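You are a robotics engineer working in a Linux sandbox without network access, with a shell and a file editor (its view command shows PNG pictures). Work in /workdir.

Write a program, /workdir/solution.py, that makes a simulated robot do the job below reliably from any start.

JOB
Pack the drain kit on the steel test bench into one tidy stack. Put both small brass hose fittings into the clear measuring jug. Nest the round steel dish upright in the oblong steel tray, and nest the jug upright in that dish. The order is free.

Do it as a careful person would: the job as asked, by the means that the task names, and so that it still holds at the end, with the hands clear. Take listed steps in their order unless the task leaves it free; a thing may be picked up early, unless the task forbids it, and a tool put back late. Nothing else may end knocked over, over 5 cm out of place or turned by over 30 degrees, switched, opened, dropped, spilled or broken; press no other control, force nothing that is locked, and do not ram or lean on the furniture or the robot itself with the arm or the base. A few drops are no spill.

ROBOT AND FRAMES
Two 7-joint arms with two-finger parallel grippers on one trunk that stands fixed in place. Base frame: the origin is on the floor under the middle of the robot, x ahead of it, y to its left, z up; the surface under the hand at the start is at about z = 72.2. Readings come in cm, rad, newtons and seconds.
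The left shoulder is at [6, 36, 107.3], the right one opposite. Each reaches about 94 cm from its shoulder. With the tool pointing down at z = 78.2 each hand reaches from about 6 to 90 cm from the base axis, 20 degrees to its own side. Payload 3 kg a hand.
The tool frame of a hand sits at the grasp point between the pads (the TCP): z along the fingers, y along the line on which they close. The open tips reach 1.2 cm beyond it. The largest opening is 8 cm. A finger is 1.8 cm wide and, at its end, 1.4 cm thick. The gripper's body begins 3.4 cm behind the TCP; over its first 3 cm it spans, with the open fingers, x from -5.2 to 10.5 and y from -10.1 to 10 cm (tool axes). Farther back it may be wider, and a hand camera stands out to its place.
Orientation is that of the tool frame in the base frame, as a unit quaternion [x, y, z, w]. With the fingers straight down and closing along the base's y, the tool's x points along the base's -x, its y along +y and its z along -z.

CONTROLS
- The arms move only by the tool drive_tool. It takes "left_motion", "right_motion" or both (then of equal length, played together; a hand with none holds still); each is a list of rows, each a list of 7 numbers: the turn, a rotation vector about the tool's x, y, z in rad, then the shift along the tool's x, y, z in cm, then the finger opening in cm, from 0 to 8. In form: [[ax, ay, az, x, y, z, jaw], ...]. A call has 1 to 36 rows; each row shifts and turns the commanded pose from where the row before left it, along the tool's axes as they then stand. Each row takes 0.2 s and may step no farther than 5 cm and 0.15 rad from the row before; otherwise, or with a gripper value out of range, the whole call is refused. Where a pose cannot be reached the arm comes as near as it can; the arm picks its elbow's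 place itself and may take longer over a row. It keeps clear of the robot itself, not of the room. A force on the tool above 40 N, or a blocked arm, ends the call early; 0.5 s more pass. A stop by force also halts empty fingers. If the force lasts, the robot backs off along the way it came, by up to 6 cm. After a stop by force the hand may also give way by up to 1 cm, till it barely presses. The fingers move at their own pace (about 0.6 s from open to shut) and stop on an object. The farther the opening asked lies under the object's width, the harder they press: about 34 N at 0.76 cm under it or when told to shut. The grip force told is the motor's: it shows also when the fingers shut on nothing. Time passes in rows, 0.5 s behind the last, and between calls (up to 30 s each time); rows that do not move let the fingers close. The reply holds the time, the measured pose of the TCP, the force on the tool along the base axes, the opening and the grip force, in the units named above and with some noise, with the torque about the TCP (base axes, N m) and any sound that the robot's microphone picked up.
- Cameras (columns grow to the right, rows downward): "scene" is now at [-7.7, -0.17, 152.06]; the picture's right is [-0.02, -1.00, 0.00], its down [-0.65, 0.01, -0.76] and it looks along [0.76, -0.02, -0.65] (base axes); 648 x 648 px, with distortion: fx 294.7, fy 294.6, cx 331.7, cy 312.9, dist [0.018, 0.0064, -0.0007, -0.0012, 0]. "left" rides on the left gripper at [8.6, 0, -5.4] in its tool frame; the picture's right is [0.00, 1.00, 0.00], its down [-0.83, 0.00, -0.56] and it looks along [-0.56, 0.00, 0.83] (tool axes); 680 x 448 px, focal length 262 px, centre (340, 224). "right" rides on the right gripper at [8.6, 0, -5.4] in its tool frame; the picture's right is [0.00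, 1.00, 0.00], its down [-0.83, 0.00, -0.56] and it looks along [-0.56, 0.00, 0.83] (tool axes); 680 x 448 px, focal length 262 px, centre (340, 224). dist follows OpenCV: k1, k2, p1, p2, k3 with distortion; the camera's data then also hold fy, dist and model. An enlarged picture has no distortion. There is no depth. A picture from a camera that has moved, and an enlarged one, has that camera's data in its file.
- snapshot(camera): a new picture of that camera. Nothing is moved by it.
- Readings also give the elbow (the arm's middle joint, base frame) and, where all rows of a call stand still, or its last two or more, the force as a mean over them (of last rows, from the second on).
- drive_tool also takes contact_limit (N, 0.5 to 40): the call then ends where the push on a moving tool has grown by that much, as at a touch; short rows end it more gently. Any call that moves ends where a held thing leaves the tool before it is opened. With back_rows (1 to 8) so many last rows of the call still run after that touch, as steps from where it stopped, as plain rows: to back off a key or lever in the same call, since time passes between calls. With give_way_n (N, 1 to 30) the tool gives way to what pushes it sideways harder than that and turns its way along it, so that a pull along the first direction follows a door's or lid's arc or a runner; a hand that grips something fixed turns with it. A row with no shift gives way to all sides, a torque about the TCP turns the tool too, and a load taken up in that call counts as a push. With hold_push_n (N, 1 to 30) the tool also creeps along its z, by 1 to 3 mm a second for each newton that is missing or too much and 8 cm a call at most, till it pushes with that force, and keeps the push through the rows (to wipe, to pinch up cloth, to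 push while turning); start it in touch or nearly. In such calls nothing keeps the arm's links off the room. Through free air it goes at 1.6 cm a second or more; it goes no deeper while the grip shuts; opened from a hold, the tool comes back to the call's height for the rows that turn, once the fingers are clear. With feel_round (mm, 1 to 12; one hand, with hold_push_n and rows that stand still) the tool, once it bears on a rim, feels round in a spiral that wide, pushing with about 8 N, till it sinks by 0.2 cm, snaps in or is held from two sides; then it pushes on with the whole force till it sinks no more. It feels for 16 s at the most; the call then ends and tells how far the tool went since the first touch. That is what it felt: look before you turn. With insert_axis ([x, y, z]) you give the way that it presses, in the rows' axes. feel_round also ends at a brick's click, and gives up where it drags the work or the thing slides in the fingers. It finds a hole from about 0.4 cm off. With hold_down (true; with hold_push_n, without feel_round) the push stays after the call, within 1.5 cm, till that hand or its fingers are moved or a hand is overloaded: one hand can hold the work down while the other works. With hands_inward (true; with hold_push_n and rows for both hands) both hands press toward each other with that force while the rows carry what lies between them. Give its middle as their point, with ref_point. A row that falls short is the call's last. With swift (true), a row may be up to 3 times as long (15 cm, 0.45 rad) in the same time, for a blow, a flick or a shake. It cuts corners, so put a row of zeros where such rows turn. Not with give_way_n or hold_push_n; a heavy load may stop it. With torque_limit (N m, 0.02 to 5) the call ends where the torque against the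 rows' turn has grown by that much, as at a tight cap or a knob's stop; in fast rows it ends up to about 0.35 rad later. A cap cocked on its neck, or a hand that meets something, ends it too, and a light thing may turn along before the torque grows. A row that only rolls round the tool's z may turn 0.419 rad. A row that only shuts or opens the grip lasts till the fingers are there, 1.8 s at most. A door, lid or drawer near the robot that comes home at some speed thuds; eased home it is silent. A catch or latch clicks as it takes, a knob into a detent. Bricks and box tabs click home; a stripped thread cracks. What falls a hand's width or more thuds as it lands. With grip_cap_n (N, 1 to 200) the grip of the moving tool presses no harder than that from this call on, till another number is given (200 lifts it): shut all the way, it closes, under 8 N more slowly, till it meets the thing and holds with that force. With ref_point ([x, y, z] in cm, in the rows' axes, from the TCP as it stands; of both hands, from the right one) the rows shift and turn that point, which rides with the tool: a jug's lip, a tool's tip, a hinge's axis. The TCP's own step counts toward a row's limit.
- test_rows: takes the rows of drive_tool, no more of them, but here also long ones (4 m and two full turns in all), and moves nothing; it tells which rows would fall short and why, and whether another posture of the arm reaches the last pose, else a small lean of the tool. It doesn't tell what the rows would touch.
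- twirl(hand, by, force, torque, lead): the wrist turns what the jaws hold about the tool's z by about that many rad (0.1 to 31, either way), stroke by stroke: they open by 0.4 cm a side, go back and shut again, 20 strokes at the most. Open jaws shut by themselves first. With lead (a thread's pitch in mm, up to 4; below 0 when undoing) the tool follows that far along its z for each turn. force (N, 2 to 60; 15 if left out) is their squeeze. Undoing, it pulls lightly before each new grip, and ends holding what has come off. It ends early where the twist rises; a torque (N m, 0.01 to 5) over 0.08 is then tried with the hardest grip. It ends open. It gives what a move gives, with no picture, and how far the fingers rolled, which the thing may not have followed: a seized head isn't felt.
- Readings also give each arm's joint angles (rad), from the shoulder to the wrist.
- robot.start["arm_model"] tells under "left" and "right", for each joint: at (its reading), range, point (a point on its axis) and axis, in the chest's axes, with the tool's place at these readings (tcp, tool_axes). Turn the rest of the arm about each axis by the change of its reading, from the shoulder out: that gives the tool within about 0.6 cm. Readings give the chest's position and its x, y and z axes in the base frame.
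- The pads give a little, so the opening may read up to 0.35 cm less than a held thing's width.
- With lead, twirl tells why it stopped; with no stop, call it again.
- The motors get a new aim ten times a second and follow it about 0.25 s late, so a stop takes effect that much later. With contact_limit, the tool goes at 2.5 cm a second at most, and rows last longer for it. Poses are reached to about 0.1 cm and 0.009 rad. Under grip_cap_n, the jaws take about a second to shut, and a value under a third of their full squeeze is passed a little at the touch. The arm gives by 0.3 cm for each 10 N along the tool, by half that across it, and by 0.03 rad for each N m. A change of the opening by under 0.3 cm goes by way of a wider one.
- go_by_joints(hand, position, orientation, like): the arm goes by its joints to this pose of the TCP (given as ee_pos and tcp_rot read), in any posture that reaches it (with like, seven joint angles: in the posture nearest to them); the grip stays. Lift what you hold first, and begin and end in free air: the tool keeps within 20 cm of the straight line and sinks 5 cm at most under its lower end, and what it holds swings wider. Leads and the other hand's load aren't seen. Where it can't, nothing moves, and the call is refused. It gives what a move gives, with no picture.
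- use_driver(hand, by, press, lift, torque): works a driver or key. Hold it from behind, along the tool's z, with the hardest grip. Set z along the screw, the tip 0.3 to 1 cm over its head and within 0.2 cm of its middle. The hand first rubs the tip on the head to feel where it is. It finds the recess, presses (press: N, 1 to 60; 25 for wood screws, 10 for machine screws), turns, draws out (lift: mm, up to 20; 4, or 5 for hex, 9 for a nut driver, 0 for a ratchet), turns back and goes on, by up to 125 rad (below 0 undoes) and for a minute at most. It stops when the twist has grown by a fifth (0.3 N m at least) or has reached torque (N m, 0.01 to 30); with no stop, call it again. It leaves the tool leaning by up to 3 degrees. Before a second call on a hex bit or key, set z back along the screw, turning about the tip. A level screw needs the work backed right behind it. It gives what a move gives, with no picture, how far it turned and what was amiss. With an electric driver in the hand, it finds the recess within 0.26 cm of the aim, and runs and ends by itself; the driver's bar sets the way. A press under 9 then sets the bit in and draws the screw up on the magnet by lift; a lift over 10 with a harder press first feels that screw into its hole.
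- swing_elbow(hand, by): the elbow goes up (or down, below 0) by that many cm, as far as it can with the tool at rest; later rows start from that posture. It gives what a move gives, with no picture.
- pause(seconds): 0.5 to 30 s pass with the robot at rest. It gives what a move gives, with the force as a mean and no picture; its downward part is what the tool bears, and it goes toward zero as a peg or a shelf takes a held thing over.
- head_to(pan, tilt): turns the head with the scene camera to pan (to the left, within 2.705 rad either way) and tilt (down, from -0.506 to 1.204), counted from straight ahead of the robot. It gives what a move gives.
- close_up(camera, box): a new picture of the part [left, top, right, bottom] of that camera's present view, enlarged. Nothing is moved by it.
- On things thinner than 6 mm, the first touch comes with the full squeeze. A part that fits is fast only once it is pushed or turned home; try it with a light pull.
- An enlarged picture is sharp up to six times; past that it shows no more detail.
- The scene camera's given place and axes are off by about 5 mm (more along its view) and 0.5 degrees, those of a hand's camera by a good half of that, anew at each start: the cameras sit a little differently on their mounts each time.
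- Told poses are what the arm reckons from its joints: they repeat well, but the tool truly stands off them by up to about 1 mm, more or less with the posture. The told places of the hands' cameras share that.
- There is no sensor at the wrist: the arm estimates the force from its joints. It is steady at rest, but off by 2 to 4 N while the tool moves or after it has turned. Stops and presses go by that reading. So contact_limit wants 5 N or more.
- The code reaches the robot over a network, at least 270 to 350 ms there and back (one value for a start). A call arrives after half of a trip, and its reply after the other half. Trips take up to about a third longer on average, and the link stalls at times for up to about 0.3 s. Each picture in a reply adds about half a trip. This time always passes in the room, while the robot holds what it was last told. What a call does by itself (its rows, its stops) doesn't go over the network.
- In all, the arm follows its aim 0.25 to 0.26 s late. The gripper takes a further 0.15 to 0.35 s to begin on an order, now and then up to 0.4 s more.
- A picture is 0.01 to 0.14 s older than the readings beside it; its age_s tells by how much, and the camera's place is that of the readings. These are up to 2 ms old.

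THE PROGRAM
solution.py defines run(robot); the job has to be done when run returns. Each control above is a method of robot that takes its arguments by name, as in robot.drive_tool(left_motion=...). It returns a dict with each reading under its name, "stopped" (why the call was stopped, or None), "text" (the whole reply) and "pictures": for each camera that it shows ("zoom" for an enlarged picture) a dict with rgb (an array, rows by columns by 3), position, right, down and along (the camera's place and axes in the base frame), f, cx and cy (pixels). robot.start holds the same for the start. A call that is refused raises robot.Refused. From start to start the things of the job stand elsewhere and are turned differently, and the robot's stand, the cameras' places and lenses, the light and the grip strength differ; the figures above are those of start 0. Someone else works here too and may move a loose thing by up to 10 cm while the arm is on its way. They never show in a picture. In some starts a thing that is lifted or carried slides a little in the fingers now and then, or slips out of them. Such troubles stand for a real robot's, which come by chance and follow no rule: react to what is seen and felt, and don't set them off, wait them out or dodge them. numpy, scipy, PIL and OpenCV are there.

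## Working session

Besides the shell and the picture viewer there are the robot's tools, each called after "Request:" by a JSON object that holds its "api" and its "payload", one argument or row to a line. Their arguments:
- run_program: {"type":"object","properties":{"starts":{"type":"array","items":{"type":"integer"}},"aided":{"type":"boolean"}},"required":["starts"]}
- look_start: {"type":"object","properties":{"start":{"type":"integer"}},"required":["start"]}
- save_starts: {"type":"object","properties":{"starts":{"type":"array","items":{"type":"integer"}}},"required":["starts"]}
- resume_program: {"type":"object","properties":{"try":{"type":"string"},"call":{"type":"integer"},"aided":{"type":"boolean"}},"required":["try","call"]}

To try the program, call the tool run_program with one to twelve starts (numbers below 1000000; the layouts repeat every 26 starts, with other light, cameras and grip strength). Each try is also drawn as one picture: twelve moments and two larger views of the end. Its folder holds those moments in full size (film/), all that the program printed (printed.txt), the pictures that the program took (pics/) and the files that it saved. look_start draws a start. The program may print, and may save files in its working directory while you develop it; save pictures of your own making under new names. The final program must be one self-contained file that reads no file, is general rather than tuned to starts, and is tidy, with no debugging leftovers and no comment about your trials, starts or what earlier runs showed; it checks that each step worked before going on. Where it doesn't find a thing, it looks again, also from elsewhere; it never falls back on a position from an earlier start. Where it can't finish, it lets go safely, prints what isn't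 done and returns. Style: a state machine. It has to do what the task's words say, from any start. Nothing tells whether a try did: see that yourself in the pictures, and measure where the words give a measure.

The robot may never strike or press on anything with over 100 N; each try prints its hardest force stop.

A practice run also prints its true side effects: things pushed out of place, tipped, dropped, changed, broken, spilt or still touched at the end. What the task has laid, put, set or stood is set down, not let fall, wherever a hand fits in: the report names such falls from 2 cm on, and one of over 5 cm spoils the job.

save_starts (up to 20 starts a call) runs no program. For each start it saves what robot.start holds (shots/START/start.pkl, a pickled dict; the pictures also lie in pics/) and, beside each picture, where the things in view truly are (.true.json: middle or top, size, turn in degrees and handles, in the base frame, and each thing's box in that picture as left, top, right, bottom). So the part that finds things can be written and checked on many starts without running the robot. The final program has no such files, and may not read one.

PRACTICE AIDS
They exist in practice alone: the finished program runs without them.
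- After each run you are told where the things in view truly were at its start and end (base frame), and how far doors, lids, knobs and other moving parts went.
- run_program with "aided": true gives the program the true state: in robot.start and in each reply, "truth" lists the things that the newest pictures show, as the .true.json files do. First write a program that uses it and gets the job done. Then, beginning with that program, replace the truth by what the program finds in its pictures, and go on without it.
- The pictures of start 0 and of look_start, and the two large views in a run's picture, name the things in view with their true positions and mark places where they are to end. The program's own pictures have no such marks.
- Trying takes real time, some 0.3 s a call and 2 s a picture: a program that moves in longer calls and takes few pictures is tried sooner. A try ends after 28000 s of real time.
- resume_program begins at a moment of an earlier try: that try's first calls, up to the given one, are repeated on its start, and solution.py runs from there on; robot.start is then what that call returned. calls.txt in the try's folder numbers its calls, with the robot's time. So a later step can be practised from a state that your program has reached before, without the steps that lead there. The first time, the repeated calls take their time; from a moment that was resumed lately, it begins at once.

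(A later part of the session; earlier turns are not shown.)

```bash
cd /workdir && cat debug.py && cat parts/7_scene.py
```

```text
# ======== debug only
import time as _time, pickle as _pickle
import builtins as _b
def print(*a):
    s=' '.join(map(str,a))
    with open('dbg.txt','a') as f: f.write(s+'\n')
    if not s.startswith(('#','   ','the ')): _b.print(s[:110])
np.set_printoptions(precision=2,suppress=True,linewidth=200)
_T={}; _H=set(); _F=[]; _N=[0]; _LOG=[]
def _fmt(p): return f"{p.p} y{p.yaw:.0f} t{p.tilt:.1f}"
def _true(name):
    t=_T.get({'tray':'drip tray','dish':'steel parts dish','jug':'jug'}.get(name,name))
    if not t: return None
    if name=='tray': return np.array(t['top'])-[0,0,0.4],t['yaw'],0
    if name=='dish': return np.array(t['centre'])-[0,0,2.1],t['yaw'],t['tilt']
    return np.array(t['top'])-[0,0,0.4],t['yaw'],_T.get('measuring jug',{}).get('tilt')
def _err(thing,pose=None):
    pose=pose or thing.pose
    if thing.name=='fitting':
        c=[_T[k] for k in _T if k.startswith('brass')]
        if not c: return ''
        t=min(c,key=lambda t:length(np.array(t['centre'])[:2]-pose.p[:2]))
        return f"{t['name'][11:]} err {pose.p[:2]-t['centre'][:2]} dyaw {(pose.yaw-t['yaw'])%60-30:.0f} tilt {t['tilt']}"
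    t=_true(thing.name)
    if t is None: return ''
    p=pose@[0,0,2.1]-[0,0,2.1] if thing.name=='dish' else pose.p
    return f"err {p-t[0]} truetilt {t[2]}"+(f" dyaw {wrap(pose.yaw-t[1]):.1f}" if thing.name!='dish' else '')
_call=Link.call
def _c(self,control,**a):
    _N[0]+=1
    r=_call(self,control,**a)
    for t in r.get('truth') or []:
        o=_T.get(t['name'])
        if o and 'centre' in t and length(np.subtract(o['centre'],t['centre']))>1.0 and t['name'] not in _H: print(f"   #{_N[0]} MOVED {t['name']} {o['centre']} -> {t['centre']} tilt {t.get('tilt')}")
        _T[t['name']]=t
    if control=='swing_elbow': print(f"   #{_N[0]} elbow {a['hand']} {r[a['hand']+'_joint angles']}")
    for l in r.get('text','').split('\n'):
        if 'leant' in l: print(f"#{_N[0]} TEXT {l[:200]}"); _b.print('TEXT',_N[0],l[:100])
    if 'left_elbow' in r and (r['left_elbow'][1]>52 or abs(r['left_joint angles'][2])>1.2 or abs(r['right_joint angles'][2])>1.2): print(f"   #{_N[0]} TWIST {r['left_elbow']} {r['left_joint angles'][2]} {r['right_joint angles'][2]}")
    for k,v in r.items():
        if ('short' in k or 'out of reach' in k) and control!='swing_elbow': print(f"   #{_N[0]} {control}: {k} {str(v)[:130]}")
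    if r.get('pictures'):
        _LOG.append((_N[0],control,a,{k:v for k,v in self.readings.items() if k not in('pictures','text','arm_model')},{k:{kk:vv for kk,vv in p.items() if kk!='rgb'} for k,p in r['pictures'].items()}))
        _pickle.dump(_LOG,open('log.pkl','wb')); _pickle.dump(_F,open('fits.pkl','wb'))
    return r
Link.call=_c
def _wrap(cls,name,after):
    f=getattr(cls,name)
    def g(self,*a,**k):
        r=f(self,*a,**k); after(self,r,*a,**k); return r
    g.__name__=name; setattr(cls,name,g)
_fit=fit; _last=[]
def fit(*a,**k):
    m=_fit(*a,**k); _F.append((_N[0],type(a[0]).__name__,a[1].p,a[1].R,a[3:],k,m.pose.p,m.pose.R,m.share,m.seen)); _last.append((a[0],m)); del _last[:-40]; return m
def _best(shape,n): 
    m=max([m for s,m in _last[-n:] if s is shape or (isinstance(s,Fitting) and isinstance(shape,Fitting))],key=lambda m:m.score,default=Match(None,0,0)); return f"sh {m.share:.2f} seen {m.seen:.2f}"
_wrap(Scene,'confirm',lambda s,r,arm,th,afresh=False: print(f"   #{_N[0]} confirm {th.name} {r} {_best(th.shape,1 if on_bench(th.pose) else 2 if th.shape is JUG else 16)} {_fmt(th.pose)} {_err(th)}"))
_wrap(Scene,'look_in_hand',lambda s,r,arm,th,hold: print(f"   #{_N[0]} in hand {th.name} {_best(th.shape,25)} {_fmt(th.pose)} {_err(th)} gap {arm.gap}"))
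_wrap(Scene,'confirm_fitting',lambda s,r,arm,th: print(f"   #{_N[0]} fitting{'' if r else ' NOT'} {'U' if th.shape is UNION else 'N'} {_best(th.shape,4)} {th.pose.p[:2]} {_err(th)}"))
_wrap(Scene,'settle_bench',lambda s,r,g,v: print(f"   #{_N[0]} bench {_best(BENCH,5)} {_fmt(s.bench)}"))
def _into(s,r,arm):
    o=''
    if _true('jug') and 'brass hose union' in _T and 'brass hose nipple' in _T: o='true '+str([((np.array(_T['brass hose '+k]['centre'])-_true('jug')[0])@turn('z',s.jug.pose.yaw))[:2] for k in('union','nipple')])
    print(f"   #{_N[0]} in jug {r} area {_A[0]:.1f} mid {s.load[:2]} {o}")
_wrap(Scene,'look_into_jug',_into)
_A=[0]; _dg=np.digitize
def _d(x,b,*a,**k): _A[0]=x; return _dg(x,b,*a,**k)
np.digitize=_d
_wrap(Scene,'survey',lambda s,r,o: print(f"   fittings {[(f.pose.p[:2],_err(f)) for f in s.loose_fittings]} doubtful {len(s.doubtful)} clutter {len(s.clutter)}"))
def _perch(s,r,arm,hold):
    d,t=Match(s.dish.pose,max(m.share for _,m in _last[-26:-1]),1),_last[-1][1]; rel=t.pose.inverse()@(d.pose@[0,0,2.1]); o=''
    if _true('tray') and _true('dish'):
        tt,dd=_true('tray'),_true('dish'); o=f"true {(dd[0]+[0,0,2.1]-tt[0])@turn('z',t.pose.yaw)} tilt {dd[2]}"
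    print(f"   #{_N[0]} perch sh {d.share:.2f}/{t.share:.2f} seen {t.seen:.2f} rel {rel} tilt {d.pose.tilt:.1f} {o} cam {(t.pose.inverse()@(arm.pose@[8.6,0,-5.4]))} trayh {t.pose.height:.2f}")
_wrap(Scene,'perch_for',_perch)
_td=Arm.touch_down
def _t(self,*a):
    F=[]; d=self.drive
    def dd(rows,**k): d(rows,**k); F.append(round(float(self.reading('mean force')[2]),1))
    self.drive=dd
    try: r=_td(self,*a)
    finally: del self.drive
    print(f"   touch {r} {F}"); return r
Arm.touch_down=_t
def _state(name):
    f=getattr(Job,name)
    def g(self):
        t=_time.process_time(); p=self.plan; o=''
        if p and name in('approach','grasp','carry','drop_in','perch','set_down'):
            o=f"{p.arm.side} cost {p.cost:.1f} {p.tool.p} lean {180-p.tool.tilt:.0f} yaw {heading(-p.tool.R[:,0]):.0f} jaw {p.jaw:.1f} j5 {p.angles[4]:.1f}"
        elif p: o=f"gap {p.arm.gap} F {p.arm.reading('contact_force')} at {p.arm.pose.p}"
        if name=='lift': _H.clear(); _H.update({'fitting':['brass hose union','brass hose nipple'],'jug':['brass hose union','brass hose nipple','measuring jug'],'dish':['steel parts dish'],'tray':['steel drip tray']}[self.thing.name])
        if name in('choose','recover'): _H.clear()
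        if name=='wind_up': _pickle.dump(_F,open('fits.pkl','wb'))
        if name=='first_look':
            _pickle.dump({k:v for k,v in self.link.readings.items() if k!='pictures'},open('start.pkl','wb')); o=str([a.mount_error.p for a in self.arms])
        print(f"#{_N[0]} t{self.link.readings['t']:.0f} {name} {o}")
        return f(self)
    g.__name__=name; setattr(Job,name,g)
for _n in 'first_look seek_bench survey choose count approach close_in grasp lift carry drop_in perch set_down release recover wind_up'.split():
    if hasattr(Job,_n): _state(_n)


# ---------------------------------------------------------------- keeping track of the things

def on_bench(pose):
    return pose.tilt < 5 and pose.height < 1.0


class Scene:
    """What is known of the bench and the things on it, and the looking that keeps it up to date."""
    FITTING_WIDTH = 2.4

    def __init__(self, link, arms):
        self.link, self.arms = link, arms
        self.bench, self.clutter = None, NO_POINTS
        self.tray, self.dish, self.jug = Thing("tray", TRAY), Thing("dish", DISH), Thing("jug", JUG)
        self.vessels = [self.jug, self.dish, self.tray]
        self.loose_fittings = []
        self.doubtful = []             # lesser patches of brass, which may be fittings as well
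        self.lookalikes = []           # places where a close look showed no fitting
        self.load = np.zeros(3)        # the middle of the fittings in the jug, in its frame

    def room(self, near=(), without=(), unsure=()):
        things = [thing for thing in self.vessels + self.loose_fittings if thing.pose and thing not in without]
        return Room(self.bench, self.arms, self.clutter, [thing for thing in things if thing in near],
                    [thing for thing in things if thing not in near], unsure)

    def stacked_with(self, thing):
        return [thing] + [vessel for vessel in self.vessels if vessel is not thing and apart(vessel.pose, thing.pose) < 5]

    def view(self, picture, camera):
        """A picture with the robot's own arms masked out."""
        view = next((arm.own_view(picture) for arm in self.arms if arm.side == camera), None) or View(picture)
        for arm in self.arms:
            fingers = [arm.pose @ corners(box) for box in finger_boxes(arm.gap)]
            view = view.without(*(fingers if arm.side == camera else arm.solids()))
        return view

    def snapshot(self, camera):
        return self.view(self.link.call("snapshot", camera=camera)["pictures"][camera], camera)

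    def close_up(self, arm, thing, margin=2.5):
        box = arm.box_around(np.vstack([thing.skin + offset for offset in ring(margin, 0, 6)]))
        if box is None:
            return self.snapshot(arm.side)
        return self.view(self.link.call("close_up", camera=arm.side, box=box)["pictures"]["zoom"], arm.side)

    def uncovered(self, view, thing):
        """The view without what may hide a vessel: the motor, and for the tray also the dish."""
        covers = [self.dish.skin] if thing is self.tray and self.dish.pose else []
        return view.without(*BENCH.motor_at(self.bench), *covers)

    def find_bench(self, views):
        guess = search(BENCH, views, Chart(standing((0, 0)), (-20, -140), (160, 160), 1.0), 1, 1.0)[0]
        return self.settle_bench(guess, views)

    def settle_bench(self, guess, views):
        """Refines the bench's pose; tells whether the pictures bear it out."""
        matches = {slide: fit(BENCH, guess @ Pose([0, slide, 0]), views, (2, 3, 0.1, 0.1, 0.1, 2), (2.5, 1.5, 1, 0.7))
                   for slide in (-8, -4, 0, 4, 8)}
        best = matches[max(matches, key=lambda slide: matches[slide].share - 0.005 * abs(slide))]
        self.bench = standing(best.pose.p, best.pose.yaw)
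        return best.share > BENCH.good_share

    def in_dish(self, pose):
        return bool(self.dish.pose and apart(pose, self.dish.pose) < DISH.radius - 2)

    def resting(self, place, yaw=0.0):
        """The pose of a fitting that stands at that place: on the bench, or in the dish."""
        return standing(place, yaw, self.dish.seat.height if self.in_dish(Pose(place)) else 0.0)

    def expected(self, thing):
        """Where a vessel is likely to be: where it was, or settled into the vessel under it."""
        if thing.pose is None:
            return []
        if thing is self.jug and self.in_dish(thing.pose):
            within = self.dish.pose.inverse() @ thing.pose
            return [self.dish.pose @ Pose([*within.p[:2], DISH.seat], turn("z", within.yaw))]
        if thing is self.dish and self.tray.pose and apart(thing.pose, self.tray.pose) < 5:
            slipped = [self.tray.pose @ Pose([1.8 * side, 0, 1.35], turn("y", -14 * side)) for side in (1, -1)]
            return [thing.pose, *slipped, *(self.tray.seat @ Pose(R=turn("x", rocked)) for rocked in (0, -7, 7))]
        return [thing.pose]

    def match(self, thing, view, guesses):
        """The best fit from any of these guesses; what nearly stands on the bench is taken to stand there.

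        The dish may also lie at any slant, if that fits clearly better.
        """
        tries = [(guess, ON_BENCH if on_bench(guess) else SEATED, 0.0) for guess in guesses]
        tries += [(guess, LOOSE, 0.05) for guess in guesses if thing is self.dish]
        best = max(((fit(thing.shape, guess, [view], spread, reaches), handicap)
                    for guess, spread, handicap in tries for reaches in (WIDE, NARROW)),
                   key=lambda entry: entry[0].score - entry[1])[0]
        if on_bench(best.pose):
            best = fit(thing.shape, standing(best.pose.p, best.pose.yaw), [view], ON_BENCH, NARROW)
            best.pose = standing(best.pose.p, best.pose.yaw)
        return best

    def search_near(self, thing, view, distance):
        heights = {0.0} if on_bench(thing.pose) else {0.0, min(thing.pose.height, 4.0)}
        half = np.full(2, distance + thing.shape.reach)
        return [pose for height in heights
                for pose in search(thing.shape, [view], Chart(standing(thing.pose.p, 0, height), -half, half, 0.3), 3, 0.4)]

    def confirm(self, arm, thing, afresh=False):
        """Looks closely where a vessel should be; tells whether it is there, and takes over its pose if so."""
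        view = self.uncovered(self.close_up(arm, thing), thing)
        match = self.match(thing, view, self.expected(thing) + (self.search_near(thing, view, 3) if afresh else []))
        faint = thing is self.jug and self.in_dish(match.pose) and not on_bench(match.pose)
        found = match.share > thing.shape.good_share * (0.65 if faint else 1) and match.seen > 0.2
        if found:
            thing.pose = match.pose
        return found

    def pick_out(self, thing, candidates):
        """Has the arms look closely at their likeliest candidates for a vessel until one holds up."""
        known = thing.pose
        for arm, match in sorted(candidates, key=lambda candidate: -candidate[1].score)[:3]:
            thing.pose = match.pose
            if self.confirm(arm, thing, afresh=True):
                return
        thing.pose = known
        raise Mishap(f"the {thing.name} is not to be seen")

    def glance(self, arm, thing):
        return self.confirm_fitting(arm, thing) if thing in self.loose_fittings else self.confirm(arm, thing)

    def look(self, arm, thing):
        """Finds a thing where it should be or somewhere around there."""
        if self.glance(arm, thing):
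            return
        if thing in self.loose_fittings:
            self.lookalikes.append(thing.pose)
            raise Mishap("no fitting shows there from close by")
        view = self.uncovered(self.snapshot(arm.side), thing)
        self.pick_out(thing, [(arm, self.match(thing, view, [guess])) for guess in self.search_near(thing, view, 14)])

    @staticmethod
    def fit_in_hand(arm, thing, hold, view):
        """A vessel may have drooped, swung about the pads or slid down since it was held so."""
        def merit(match):
            found = match.pose.inverse() @ arm.pose
            return match.share - 0.25 * length(hold.rotvec_to(found)) - 0.03 * length(found.p - hold.p)

        changes = np.vstack([lattice([0], (0, -2, 2, -6, 6, -12, 12), (0, 0.7, 1.4)), lattice((-2, 2, -5, 5), [0], [0])])
        holds = [hold.shifted(slide * UP) @ Pose(R=turn("xy", (droop, swing))) for droop, swing, slide in changes]
        best = max((fit(thing.shape, arm.pose @ held.inverse(), [view], IN_HAND, CLOSE, held.p) for held in holds), key=merit)
        if best.share < 0.75 * thing.shape.good_share:
            raise Mishap(f"the {thing.name} does not hang in the hand as it should")
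        thing.pose = best.pose

    def look_in_hand(self, arm, thing, hold):
        thing.pose = arm.pose @ hold.inverse()
        self.fit_in_hand(arm, thing, hold, self.close_up(arm, thing))
        risen = (thing.pose @ hold.p - arm.pose.p) @ UP
        thing.pose = thing.pose.shifted(-max(0, risen - 0.3) * UP)

    def perch_for(self, arm, hold):
        """The tool pose that sets the held dish level on the middle of the tray, both measured in one picture."""
        view = self.snapshot(arm.side)
        self.fit_in_hand(arm, self.dish, hold, view)
        tray = fit(TRAY, self.tray.pose, [view.without(self.dish.skin)], ON_BENCH, CLOSE)
        if tray.share < 0.35:
            raise Mishap("the tray does not show under the dish")
        return Pose(tray.pose.p + TRAY.seat * UP, self.dish.pose.levelled().R) @ self.dish.pose.inverse() @ arm.pose

    def brass(self, view, chart):
        """The place and the width of each patch of brass outside the jug that might be a fitting."""
        inside = JUG.foot_radius + 2 * self.jug.pose.height
        return [(Thing("fitting", UNION, self.resting(place)), width) for place, width in brass_spots(view, chart, self.bench)
                if width > 1.4 and apart(Pose(place), self.jug.pose) > inside]

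    def letdowns(self, spot):
        return sum(apart(spot.pose, place) < 3 for place in self.lookalikes)

    def outline_fitting(self, arm, spot):
        """The best fit of either fitting's outline to a patch of brass, and which of them that is."""
        view, chart = self.close_up(arm, spot), Chart(spot.pose, (-3.5, -3.5), (3.5, 3.5), 0.08)
        return max(((fit(shape, guess, [view], reaches=(0.3, 0.2, 0.12)), shape) for shape in (UNION, NIPPLE)
                    for guess in search(shape, [view], chart, 2, 0.15)), key=lambda entry: entry[0].score)

    def confirm_fitting(self, arm, fitting):
        """Takes the nearest brass that has a fitting's outline or, as when it lies on its side, at least its width.

        A camera that is low down shows no useful outline, and tells the distance only roughly.
        """
        view, others = self.snapshot(arm.side), [other for other in self.loose_fittings if other is not fitting]
        spots = self.brass(view, Chart(Pose(fitting.pose.p), (-15, -15), (15, 15), 0.12))
        for spot, width in sorted(spots, key=lambda entry: apart(entry[0].pose, fitting.pose))[:3]:
            place = spot.pose.p
            if any(apart(spot.pose, other.pose) < 2.5 for other in others):
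                continue
            if view.steepness(place + 1.6 * UP) > 0.47:
                match, shape = self.outline_fitting(arm, spot)
                if match.score > shape.good_share and apart(match.pose, spot.pose) < 1.8:
                    fitting.shape, fitting.pose = shape, self.resting(match.pose.p, match.pose.yaw)
                    return True
            else:
                sight = toward(heading(place - view.eye))
                place = place - np.clip((place - fitting.pose.p) @ sight, -1, 1) * sight
            if width > self.FITTING_WIDTH:
                fitting.pose = self.resting(place, fitting.pose.yaw)
                return True
        return False

    def look_into_jug(self, arm):
        """Tells how many fittings show on the jug's floor, and notes where they lie."""
        chart = Chart(Pose(self.jug.pose.p), (-6, -6), (6, 6), 0.1)
        brass = brass_cells(self.snapshot(arm.side), chart, self.bench, 2.0)[0] & (length(chart.points - self.jug.pose.p) < 6)
        brass = ndimage.binary_fill_holes(ndimage.binary_opening(brass, iterations=2))
        count = int(np.digitize(brass.sum() * chart.cell ** 2, (3, 12.5)))
        if count:
            self.load = self.jug.pose.levelled().inverse() @ chart.points[brass].mean(axis=0)
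        return count

    def survey(self, overview):
        """Finds everything anew with both hands' cameras; overview is a picture from the head."""
        views = {arm: self.snapshot(arm.side) for arm in self.arms}
        if not self.settle_bench(self.bench, list(views.values())):
            self.bench = None
            raise Mishap("the bench is not where it seemed to be")
        chart = Chart(self.bench, (-8, -84), (65, 84), 0.4)
        for thing in (self.dish, self.tray, self.jug):
            clear = {arm: self.uncovered(view, thing) for arm, view in views.items()}
            guesses = self.expected(thing) + search(thing.shape, clear.values(), chart, 4)
            self.pick_out(thing, [max(((arm, self.match(thing, view, [guess])) for arm, view in clear.items()),
                                      key=lambda candidate: candidate[1].score) for guess in guesses])
        chart = Chart(self.bench, (-2, -BENCH.half_width), (BENCH.depth - 6, BENCH.half_width), 0.15)
        self.loose_fittings, self.doubtful = [], []
        for spot, width in sorted((entry for view in views.values() for entry in self.brass(view, chart)), key=lambda entry: -entry[1]):
            if all(apart(spot.pose, other.pose) > 3 for other in self.loose_fittings + self.doubtful):
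                (self.loose_fittings if width > self.FITTING_WIDTH and not self.letdowns(spot) else self.doubtful).append(spot)
        self.doubtful.sort(key=self.letdowns)
        clutter = find_clutter([view.without(*BENCH.motor_at(self.bench)) for view in (*views.values(), overview)], self.bench)
        known = np.vstack([self.bench @ BENCH.skin, *(thing.skin for thing in self.vessels + self.loose_fittings)])
        self.clutter = clutter[KDTree(known).query(clutter)[0] > 2]
```

```bash
cd /workdir && cat parts/5_arm.py parts/6_room.py
```

```text
# ---------------------------------------------------------------- the robot

class Chain:
    """The joints of one arm."""

    def __init__(self, start, side):
        model = start["arm_model"][side]
        chest = Pose(start["chest position"], np.transpose(start["chest axes"]))
        self.rest, self.limits = np.array(model["at"]), np.array(model["range"])
        self.points, self.axes = chest @ model["point"], model["axis"] @ chest.R.T
        self.tool = chest @ Pose(model["tcp"], np.transpose(model["tool_axes"]))
        self.shoulder, self.mirror = self.points[0], np.sign(self.axes[0, 2])

    def forward(self, angles):
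        """For rows of joint angles: the joints' places and axes, and the tool's place and orientation."""
        p, R = np.zeros((len(angles), 3)), np.tile(np.eye(3), (len(angles), 1, 1))
        places, axes = [], []
        for point, axis, change in zip(self.points, self.axes, (angles - self.rest).T):
            places.append(p + R @ point)
            axes.append(R @ axis)
            R = Rotation.from_rotvec(axes[-1] * change[:, None]).as_matrix() @ R
            p = places[-1] - R @ point
        return np.stack(places, axis=1), np.stack(axes, axis=1), p + R @ self.tool.p, R @ self.tool.R

    def forearm(self, angles):
        """For rows of joint angles: points along the core of the forearm, which bends out to the side at the wrist."""
        joints, axes, _, _ = self.forward(angles)
        elbow, wrist, housing = joints[:, 3], joints[:, 5], joints[:, 5] + 8 * self.mirror * axes[:, 5]
        return np.stack([*np.linspace(elbow, wrist, 6), (3 * housing + elbow) / 4, housing], axis=1)

    def nearer(self, poses, angles, wish=np.zeros(7)):
        """Rows of joint angles, each one step nearer to its pose by about the change wished for; and what they missed by."""
        places, frames = np.array([pose.p for pose in poses]), np.array([pose.R for pose in poses])
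        joints, axes, p, R = self.forward(angles)
        miss = np.hstack([places - p, 30 * Rotation.from_matrix(frames @ R.transpose(0, 2, 1)).as_rotvec()])
        effect = np.concatenate([np.cross(axes, p[:, None] - joints), 30 * axes], axis=2).transpose(0, 2, 1)
        pull = np.linalg.solve(effect @ effect.transpose(0, 2, 1) + 10 * np.eye(6), miss[..., None] - effect @ wish[..., None])
        step = wish + (effect.transpose(0, 2, 1) @ pull)[..., 0]
        return angles + step / np.maximum(1, length(step)[:, None] / 0.5), miss

    def sways(self, angles, way):
        """How far the elbow strays to the side at each pose of a way, when the joints follow it by the least change."""
        rows = [angles[None]]
        for pose in way:
            rows.append(self.nearer([pose], self.nearer([pose], rows[-1])[0])[0])
        joints = self.forward(np.vstack(rows[1:]))[0] - self.shoulder
        aside = np.cross(joints[:, 5], UP)
        return np.abs((joints[:, 3] * aside).sum(axis=1)) / length(aside)

    def solve(self, poses, angles):
        """Joint angles near the given ones for each pose, and each posture's strain (infinite where out of reach)."""
        low, high = self.limits.T
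        middle = (low + high) / 2
        for rounds_left in range(40, 0, -1):
            angles, miss = self.nearer(poses, angles, -angles * [0, 0, 0.5, 0, 0.15, 0, 0] * (rounds_left > 6))
            angles[:, 6] = middle[6] + np.radians(wrap(np.degrees(angles[:, 6] - middle[6])))
            angles[:, :6] = np.clip(angles[:, :6], low[:6], high[:6])
        spare = np.minimum(np.minimum(angles - low, high - angles).min(axis=1), angles[:, 3] - 0.5)
        strain = (np.maximum(0, 0.6 - spare) / 0.3) ** 2 + angles[:, 2] ** 2 + 0.3 * angles[:, 4] ** 2
        return angles, np.where((length(miss) < 0.1) & (spare > 0.1), strain, np.inf)

    def postures(self, poses):
        """The easiest elbow-up posture for each pose; for a tool that lies low the forearm may roll either way."""
        rolls = (0, -2, 2) if min(pose.tilt for pose in poses) < 138 else (0,)
        seeds = np.array([[np.radians(heading(pose.p - self.shoulder)) * self.mirror, 0.3, 0, 1.7,
                           roll * (pose.tilt < 138), 1.0, -0.8] for roll in rolls for pose in poses])
        angles, strain = self.solve(list(poses) * len(rolls), seeds)
        best = strain.reshape(len(rolls), -1).argmin(axis=0) * len(poses) + np.arange(len(poses))
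        return angles[best], strain[best]


class Link:
    """Passes calls on to the robot and keeps the latest readings."""

    def __init__(self, robot):
        self.robot, self.readings = robot, dict(robot.start)

    def call(self, control, **arguments):
        try:
            reply = getattr(self.robot, control)(**arguments)
        except self.robot.Refused as refusal:
            raise Mishap(f"{control} was refused: {refusal}") from refusal
        self.readings.update(reply)
        return reply


class Arm:
    STEP, TURN, ROWS, SWAY = 4.5, 0.13, 36, 12.0
    CAMERA = (8.6, 0, -5.4)
    GENTLY = {"step": 1.0, "contact_limit": 15}
    HOMES = {"left": (30, 47, 112), "right": (20, -62, 112)}

    def __init__(self, link, side):
        self.link, self.side = link, side
        self.chain = Chain(link.readings, side)
        self.first_view, self.first_pose = View(link.readings["pictures"][side]), self.pose
        self.mount_error = self.find_mount_error()
        self.jaw = 8.0
        self.home = Pose(self.HOMES[side], pointing(0))
        self.home_angles = self.chain.postures([self.home])[0][0]
        self.base = Pose(self.chain.shoulder)
        self.column = polyline([self.chain.shoulder - 33 * UP, self.chain.shoulder], 2)
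        self.parked = polyline([*self.chain.forward(self.home_angles[None])[0][0], self.home.p], 2)

    def reading(self, name):
        return np.array(self.link.readings[f"{self.side}_{name}"], float)

    @property
    def pose(self):
        return Pose(self.reading("ee_pos"), Rotation.from_quat(self.reading("tcp_rot")).as_matrix())

    @property
    def angles(self):
        return self.reading("joint angles")

    @property
    def gap(self):
        return float(self.reading("finger_gap"))

    def find_mount_error(self):
        """The camera sits a little off its told place: by as much as it sees the hand's own pads off theirs."""
        best = max((fit(Pads(self.gap), self.pose @ Pose(guess), [self.first_view], AS_TOLD, (0.4, 0.25, 0.15, 0.1))
                    for guess in lattice(*3 * [(-0.3, 0.3)])), key=lambda match: match.share)
        return self.pose.inverse() @ best.pose if best.share > 0.6 else Pose()

    def own_view(self, picture):
        return View(picture).moved(self.pose @ self.mount_error.inverse() @ self.pose.inverse())

    def box_around(self, points):
        """The part of the hand camera's present picture that holds these points, or None if too little of them shows."""
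        points = self.first_pose @ self.pose.inverse() @ points
        pixels = np.clip(self.first_view.project(points), 0, self.first_view.grey.shape[::-1])
        low, high = pixels.min(axis=0), pixels.max(axis=0)
        return None if (high - low).min() < 20 else [int(edge) for edge in (*low, *high)]

    def solids(self):
        """The arm as it stands, as convex solids."""
        joints = self.chain.forward(self.angles[None])[0][0]
        ball = np.vstack([ring(7.5 * np.cos(a), 7.5 * np.sin(a), 8) for a in (-1.1, -0.4, 0.4, 1.1)])
        return ([self.pose @ corners(box) for box in hand_boxes(self.gap)]
                + [np.vstack([a + ball, b + ball]) for a, b in zip(joints[1:], joints[2:])])

    def drive(self, rows, **options):
        for first in range(0, len(rows), self.ROWS):
            motion = {f"{self.side}_motion": np.array(rows[first:first + self.ROWS], float).tolist()}
            stopped = self.link.call("drive_tool", **motion, **options)["stopped"]
            if stopped:
                raise Mishap(f"the {self.side} arm stopped: {stopped}")

    def rows_to(self, waypoints, step, turn):
        """Rows that go straight from one pose to the next, by at most step cm and turn rad each."""
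        rows, here = [], self.pose
        for goal in waypoints:
            spin = here.R.T @ here.rotvec_to(goal)
            count = int(max(length(goal.p - here.p) / step, length(spin) / turn)) + 1
            rows += [[*spin / count, *(goal.p - here.p) / count @ here.blend(goal, k / count).R, self.jaw]
                     for k in range(count)]
            here = goal
        return np.array(rows).tolist()

    def can_follow(self, way, onward):
        """Asks the robot whether the arm gets along a way and then to some onward poses."""
        way = [way[k] for k in np.unique(np.linspace(0, len(way) - 1, self.ROWS - len(onward)).astype(int))]
        rows = self.rows_to([*way, *onward], np.inf, np.inf)
        return "fall short" not in self.link.call("test_rows", **{f"{self.side}_motion": rows})["text"]

    def move(self, *waypoints, step=STEP, **options):
        self.drive(self.rows_to(waypoints, step, min(self.TURN, 0.05 * step)), **options)
        if length(self.pose.p - waypoints[-1].p) > 0.8 or length(self.pose.rotvec_to(waypoints[-1])) > 0.07:
            raise Mishap(f"the {self.side} arm fell short")

    def glide(self, way, **options):
        """Along a long way. The elbow drifts to the side on it, so it is raised again before it strays far."""
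        while way:
            strays = self.chain.sways(self.angles, way) > self.SWAY
            count = max(3, strays.argmax()) if strays.any() else len(way)
            self.move(*way[:count], **options)
            way = way[count:]
            if self.chain.sways(self.angles, [self.pose])[0] > self.SWAY / 2:
                self.link.call("swing_elbow", hand=self.side, by=30)

    def swing(self, goal):
        """Through free air by the joints, into the elbow-up posture."""
        self.link.call("go_by_joints", hand=self.side, position=goal.p.tolist(),
                       orientation=Rotation.from_matrix(goal.R).as_quat().tolist(),
                       like=self.chain.postures([goal])[0][0].tolist())

    def set_jaw(self, opening):
        self.jaw = opening
        self.drive([[0, 0, 0, 0, 0, 0, opening]])

    def touch_down(self, depth, relief):
        """Sinks by small steps until the hand bears relief newtons less; tells whether it did within that depth."""
        still, borne = [0, 0, 0, 0, 0, 0, self.jaw], []
        for _ in range(int(depth / 0.12)):
            self.drive([[0, 0, 0, *(-0.12 * UP @ self.pose.R), self.jaw], still, still, still])
            borne.append(self.reading("mean force")[2])
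            if borne[-1] > np.median(borne[-6:]) + relief:
                return True
        return False


# ---------------------------------------------------------------- planning

@dataclass(eq=False)
class Thing:
    name: str
    shape: Shape
    pose: Pose = None

    @property
    def skin(self):
        return self.pose @ self.shape.skin

    @property
    def seat(self):
        return Pose(self.pose @ [0, 0, self.shape.seat], turn("z", self.pose.yaw))


@dataclass
class Plan(Grip):
    """A grip with the arm that makes it, the pose from which it goes in, and the joint angles there."""
    arm: Arm
    hover: Pose
    angles: np.ndarray


def hand_clearance(grip, points):
    """The least distance from some points to all the space that the hand takes on its way in along its z."""
    boxes = hand_boxes(grip.jaw)
    boxes[:, 0, 2] -= 25
    local = grip.tool.inverse() @ points
    local = local[(np.abs(local[:, :2]) < 13).all(axis=1) & (local[:, 2] < 4)]
    outside = np.maximum(boxes[:, None, 0] - local, local - boxes[:, None, 1])
    return length(np.maximum(outside, 0)).min(initial=2.5)


class Room:
    """The space over the bench, for a hand that has to go right up to some things and to keep away from the others."""
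    MARGIN, HEADROOM, ROUND_SHOULDER = 3, 2.0, 35.0
    LOW, CELLS = np.array([-40, -160]), (220, 320)
    HAND = np.vstack([filled(box, 2.5) for box in hand_boxes(6.0)])

    def __init__(self, bench, arms, clutter, near=(), others=(), unsure=()):
        """Routes give the unsure things a wide berth: they may have been moved since they were seen."""
        self.bench = bench
        self.robot = {arm: KDTree(np.vstack([arm.column, other.column, other.parked]))
                      for arm, other in itertools.permutations(arms)}
        self.near = np.vstack([NO_POINTS, *(thing.skin for thing in near)])
        tall = clutter[:, 2] > BENCH_Z + 3.5
        solid, self.vague = np.vstack([bench @ BENCH.skin, clutter[~tall], *(thing.skin for thing in others)]), clutter[tall]
        self.firm = np.vstack([solid, bench @ BENCH.walls])
        self.tree = KDTree(self.firm)
        berths = [Pose(thing.pose.p) @ ring(radius, thing.shape.height)
                  for thing in unsure for radius in np.arange(2, thing.shape.reach + 8, 3)]
        points = np.vstack([solid, self.vague, self.near, *berths])
        tops = np.full(self.CELLS, BENCH_Z + 1)
        np.maximum.at(tops, self.cell(points), points[:, 2])
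        span = np.arange(-self.MARGIN, self.MARGIN + 1)
        self.tops = ndimage.grey_dilation(tops, footprint=np.hypot(span, span[:, None]) <= self.MARGIN)

    def cell(self, points):
        return tuple(np.clip(np.round(points[:, :2] - self.LOW).astype(int), 0, np.subtract(self.CELLS, 1)).T)

    def lift_needed(self, points):
        return max(0.0, (self.tops[self.cell(points)] + self.HEADROOM - points[:, 2]).max())

    def drawn_back(self, tool, at_least):
        """The tool drawn back along its z until no part of the hand is under or close beside anything."""
        return next((pose for pose in map(tool.backed, range(at_least, 30))
                     if self.lift_needed(pose @ self.HAND) < self.HEADROOM), tool.backed(30))

    def hover(self, tool):
        """Where the hand looks at the work before it goes in; a hand that lies low has less room behind it."""
        return self.drawn_back(tool, 14 if tool.tilt > 140 else 8)

    def crowding(self, grip, load):
        gap = hand_clearance(grip, self.firm)
        if len(load):
            gap = min(gap, self.tree.query(grip.tool @ load)[0].min() - 0.5)
        if gap < 0.35 or lowest_point(grip.tool, grip.jaw) < BENCH_Z + 0.3 or hand_clearance(grip, self.near) < 0.25:
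            return np.inf
        return 2 * (2.5 - gap) ** 2 + 25 * max(0, 1.3 - gap) ** 2 + max(0, 2 - hand_clearance(grip, self.vague)) ** 2

    def cheapest(self, arm, grips, load=NO_POINTS, bound=np.inf):
        """The least awkward of some grips that the arm can make; load holds points in the tool frame."""
        grips = sorted((grip for grip in grips if length(grip.tool.p - arm.chain.shoulder) < 96), key=lambda grip: grip.cost)
        best = None
        for first in range(0, len(grips), 72):
            batch = [replace(grip, cost=grip.cost + self.crowding(grip, load))
                     for grip in grips[first:first + 72] if grip.cost < bound]
            batch = [grip for grip in batch if grip.cost < bound]
            if not batch:
                continue
            hovers = [self.hover(grip.tool) for grip in batch]
            down, strain_down = arm.chain.postures([grip.tool for grip in batch])
            up, strain_up = arm.chain.solve(hovers, down)
            forearm_gap = self.tree.query(np.hstack([arm.chain.forearm(down), arm.chain.forearm(up)]))[0].min(axis=1)
            robot_gap = self.robot[arm].query([hover @ self.HAND[::7] for hover in hovers])[0].min(axis=1)
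            costs = ([grip.cost for grip in batch] + np.maximum(strain_down, strain_up)
                     + (np.maximum(0, 12 - forearm_gap) / 2) ** 2 + (np.maximum(0, 17 - robot_gap) / 2.5) ** 2)
            costs[(forearm_gap < 8) | (robot_gap < 11) | (np.abs(up - down).max(axis=1) > 1.3)] = np.inf
            k = costs.argmin()
            if costs[k] < bound:
                best, bound = Plan(batch[k].tool, batch[k].jaw, costs[k], arm, hovers[k], up[k]), costs[k]
        return best

    def routes(self, arm, goal, angles, pace, load=NO_POINTS, upright=None):
        """Clear ways to a place straight above the goal, where the joints are near the given angles; the lowest first.

        load holds points, and upright a pose that has to stay level, both in the tool frame.
        """
        start, now, body = arm.pose, arm.angles, np.vstack([self.HAND, load])
        angles = arm.chain.solve([goal], angles[None])[0][0]
        shares = np.linspace(0, 1, 3 + int(max(length(goal.p - start.p), 20 * np.abs(angles - now).max()) / pace))
        postures = now + np.outer(shares, angles - now)
        _, _, tips, frames = arm.chain.forward(postures)
        wrists = (arm.chain.forearm(postures)[:, 4:, None] + ring(3, -5, 4)).reshape(len(shares), -1, 3) - tips[:, None]
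        frames = [Pose(R=R) for R in frames]
        if upright:
            frames = [(frame @ upright).levelled() @ upright.inverse() for frame in frames]
        spans = np.minimum(np.linspace(apart(start, arm.base), apart(goal, arm.base), len(shares)), self.ROUND_SHOULDER)
        routes = []
        for bulge in lattice((0, -8, 8, 18), (0, -10, 10), [0]) @ self.bench.R.T:
            places = np.linspace(start.p, goal.p, len(shares)) + np.outer(np.sin(np.pi * shares), bulge)
            outward = (places - arm.base.p) * [1, 1, 0]
            places += outward * np.maximum(0, spans / length(outward) - 1)[:, None]
            poses = [start, *(Pose(place, frame.R) for place, frame in zip(places[1:-1], frames[1:-1])), goal]
            z = ndimage.maximum_filter1d([pose.p[2] + self.lift_needed(np.vstack([pose @ body, pose.p + wrist]))
                                          for pose, wrist in zip(poses, wrists)], 3)
            z = np.minimum(np.maximum.accumulate(z), np.maximum.accumulate(z[::-1])[::-1])
            poses = [pose.shifted((level - pose.p[2]) * UP) for pose, level in zip(poses, z)]
            inward = (self.bench.inverse() @ [pose.p for pose in poses])[:, 0]
            if inward.max() < max(inward[0], inward[-1], 30) + 1:
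                routes.append((z.max() + 0.5 * length(bulge) + bool(len(load)) * max(0, 5 - inward.min()), poses))
        return [poses for _, poses in sorted(routes, key=lambda entry: entry[0])]

    def route(self, arm, goal, angles, onward=(), **details):
        """The first of these ways along which the arm gets to the goal and to some onward poses."""
        for poses in self.routes(arm, goal, angles, **details):
            if arm.can_follow(poses, [goal, *onward]):
                return poses
        raise Mishap(f"the {arm.side} arm finds no way there")

    def free_spots(self, radius):
        """Places on the bench with room around them for a thing of that radius."""
        spots = self.bench @ lattice(np.arange(max(6, radius), 35, 2.5), np.arange(-40, BENCH.half_width - 10, 2.5), [0])
        taken = KDTree(np.vstack([self.firm, self.vague])[:, :2])
        return spots[taken.query(spots[:, :2])[0] > radius + 2.5]
```

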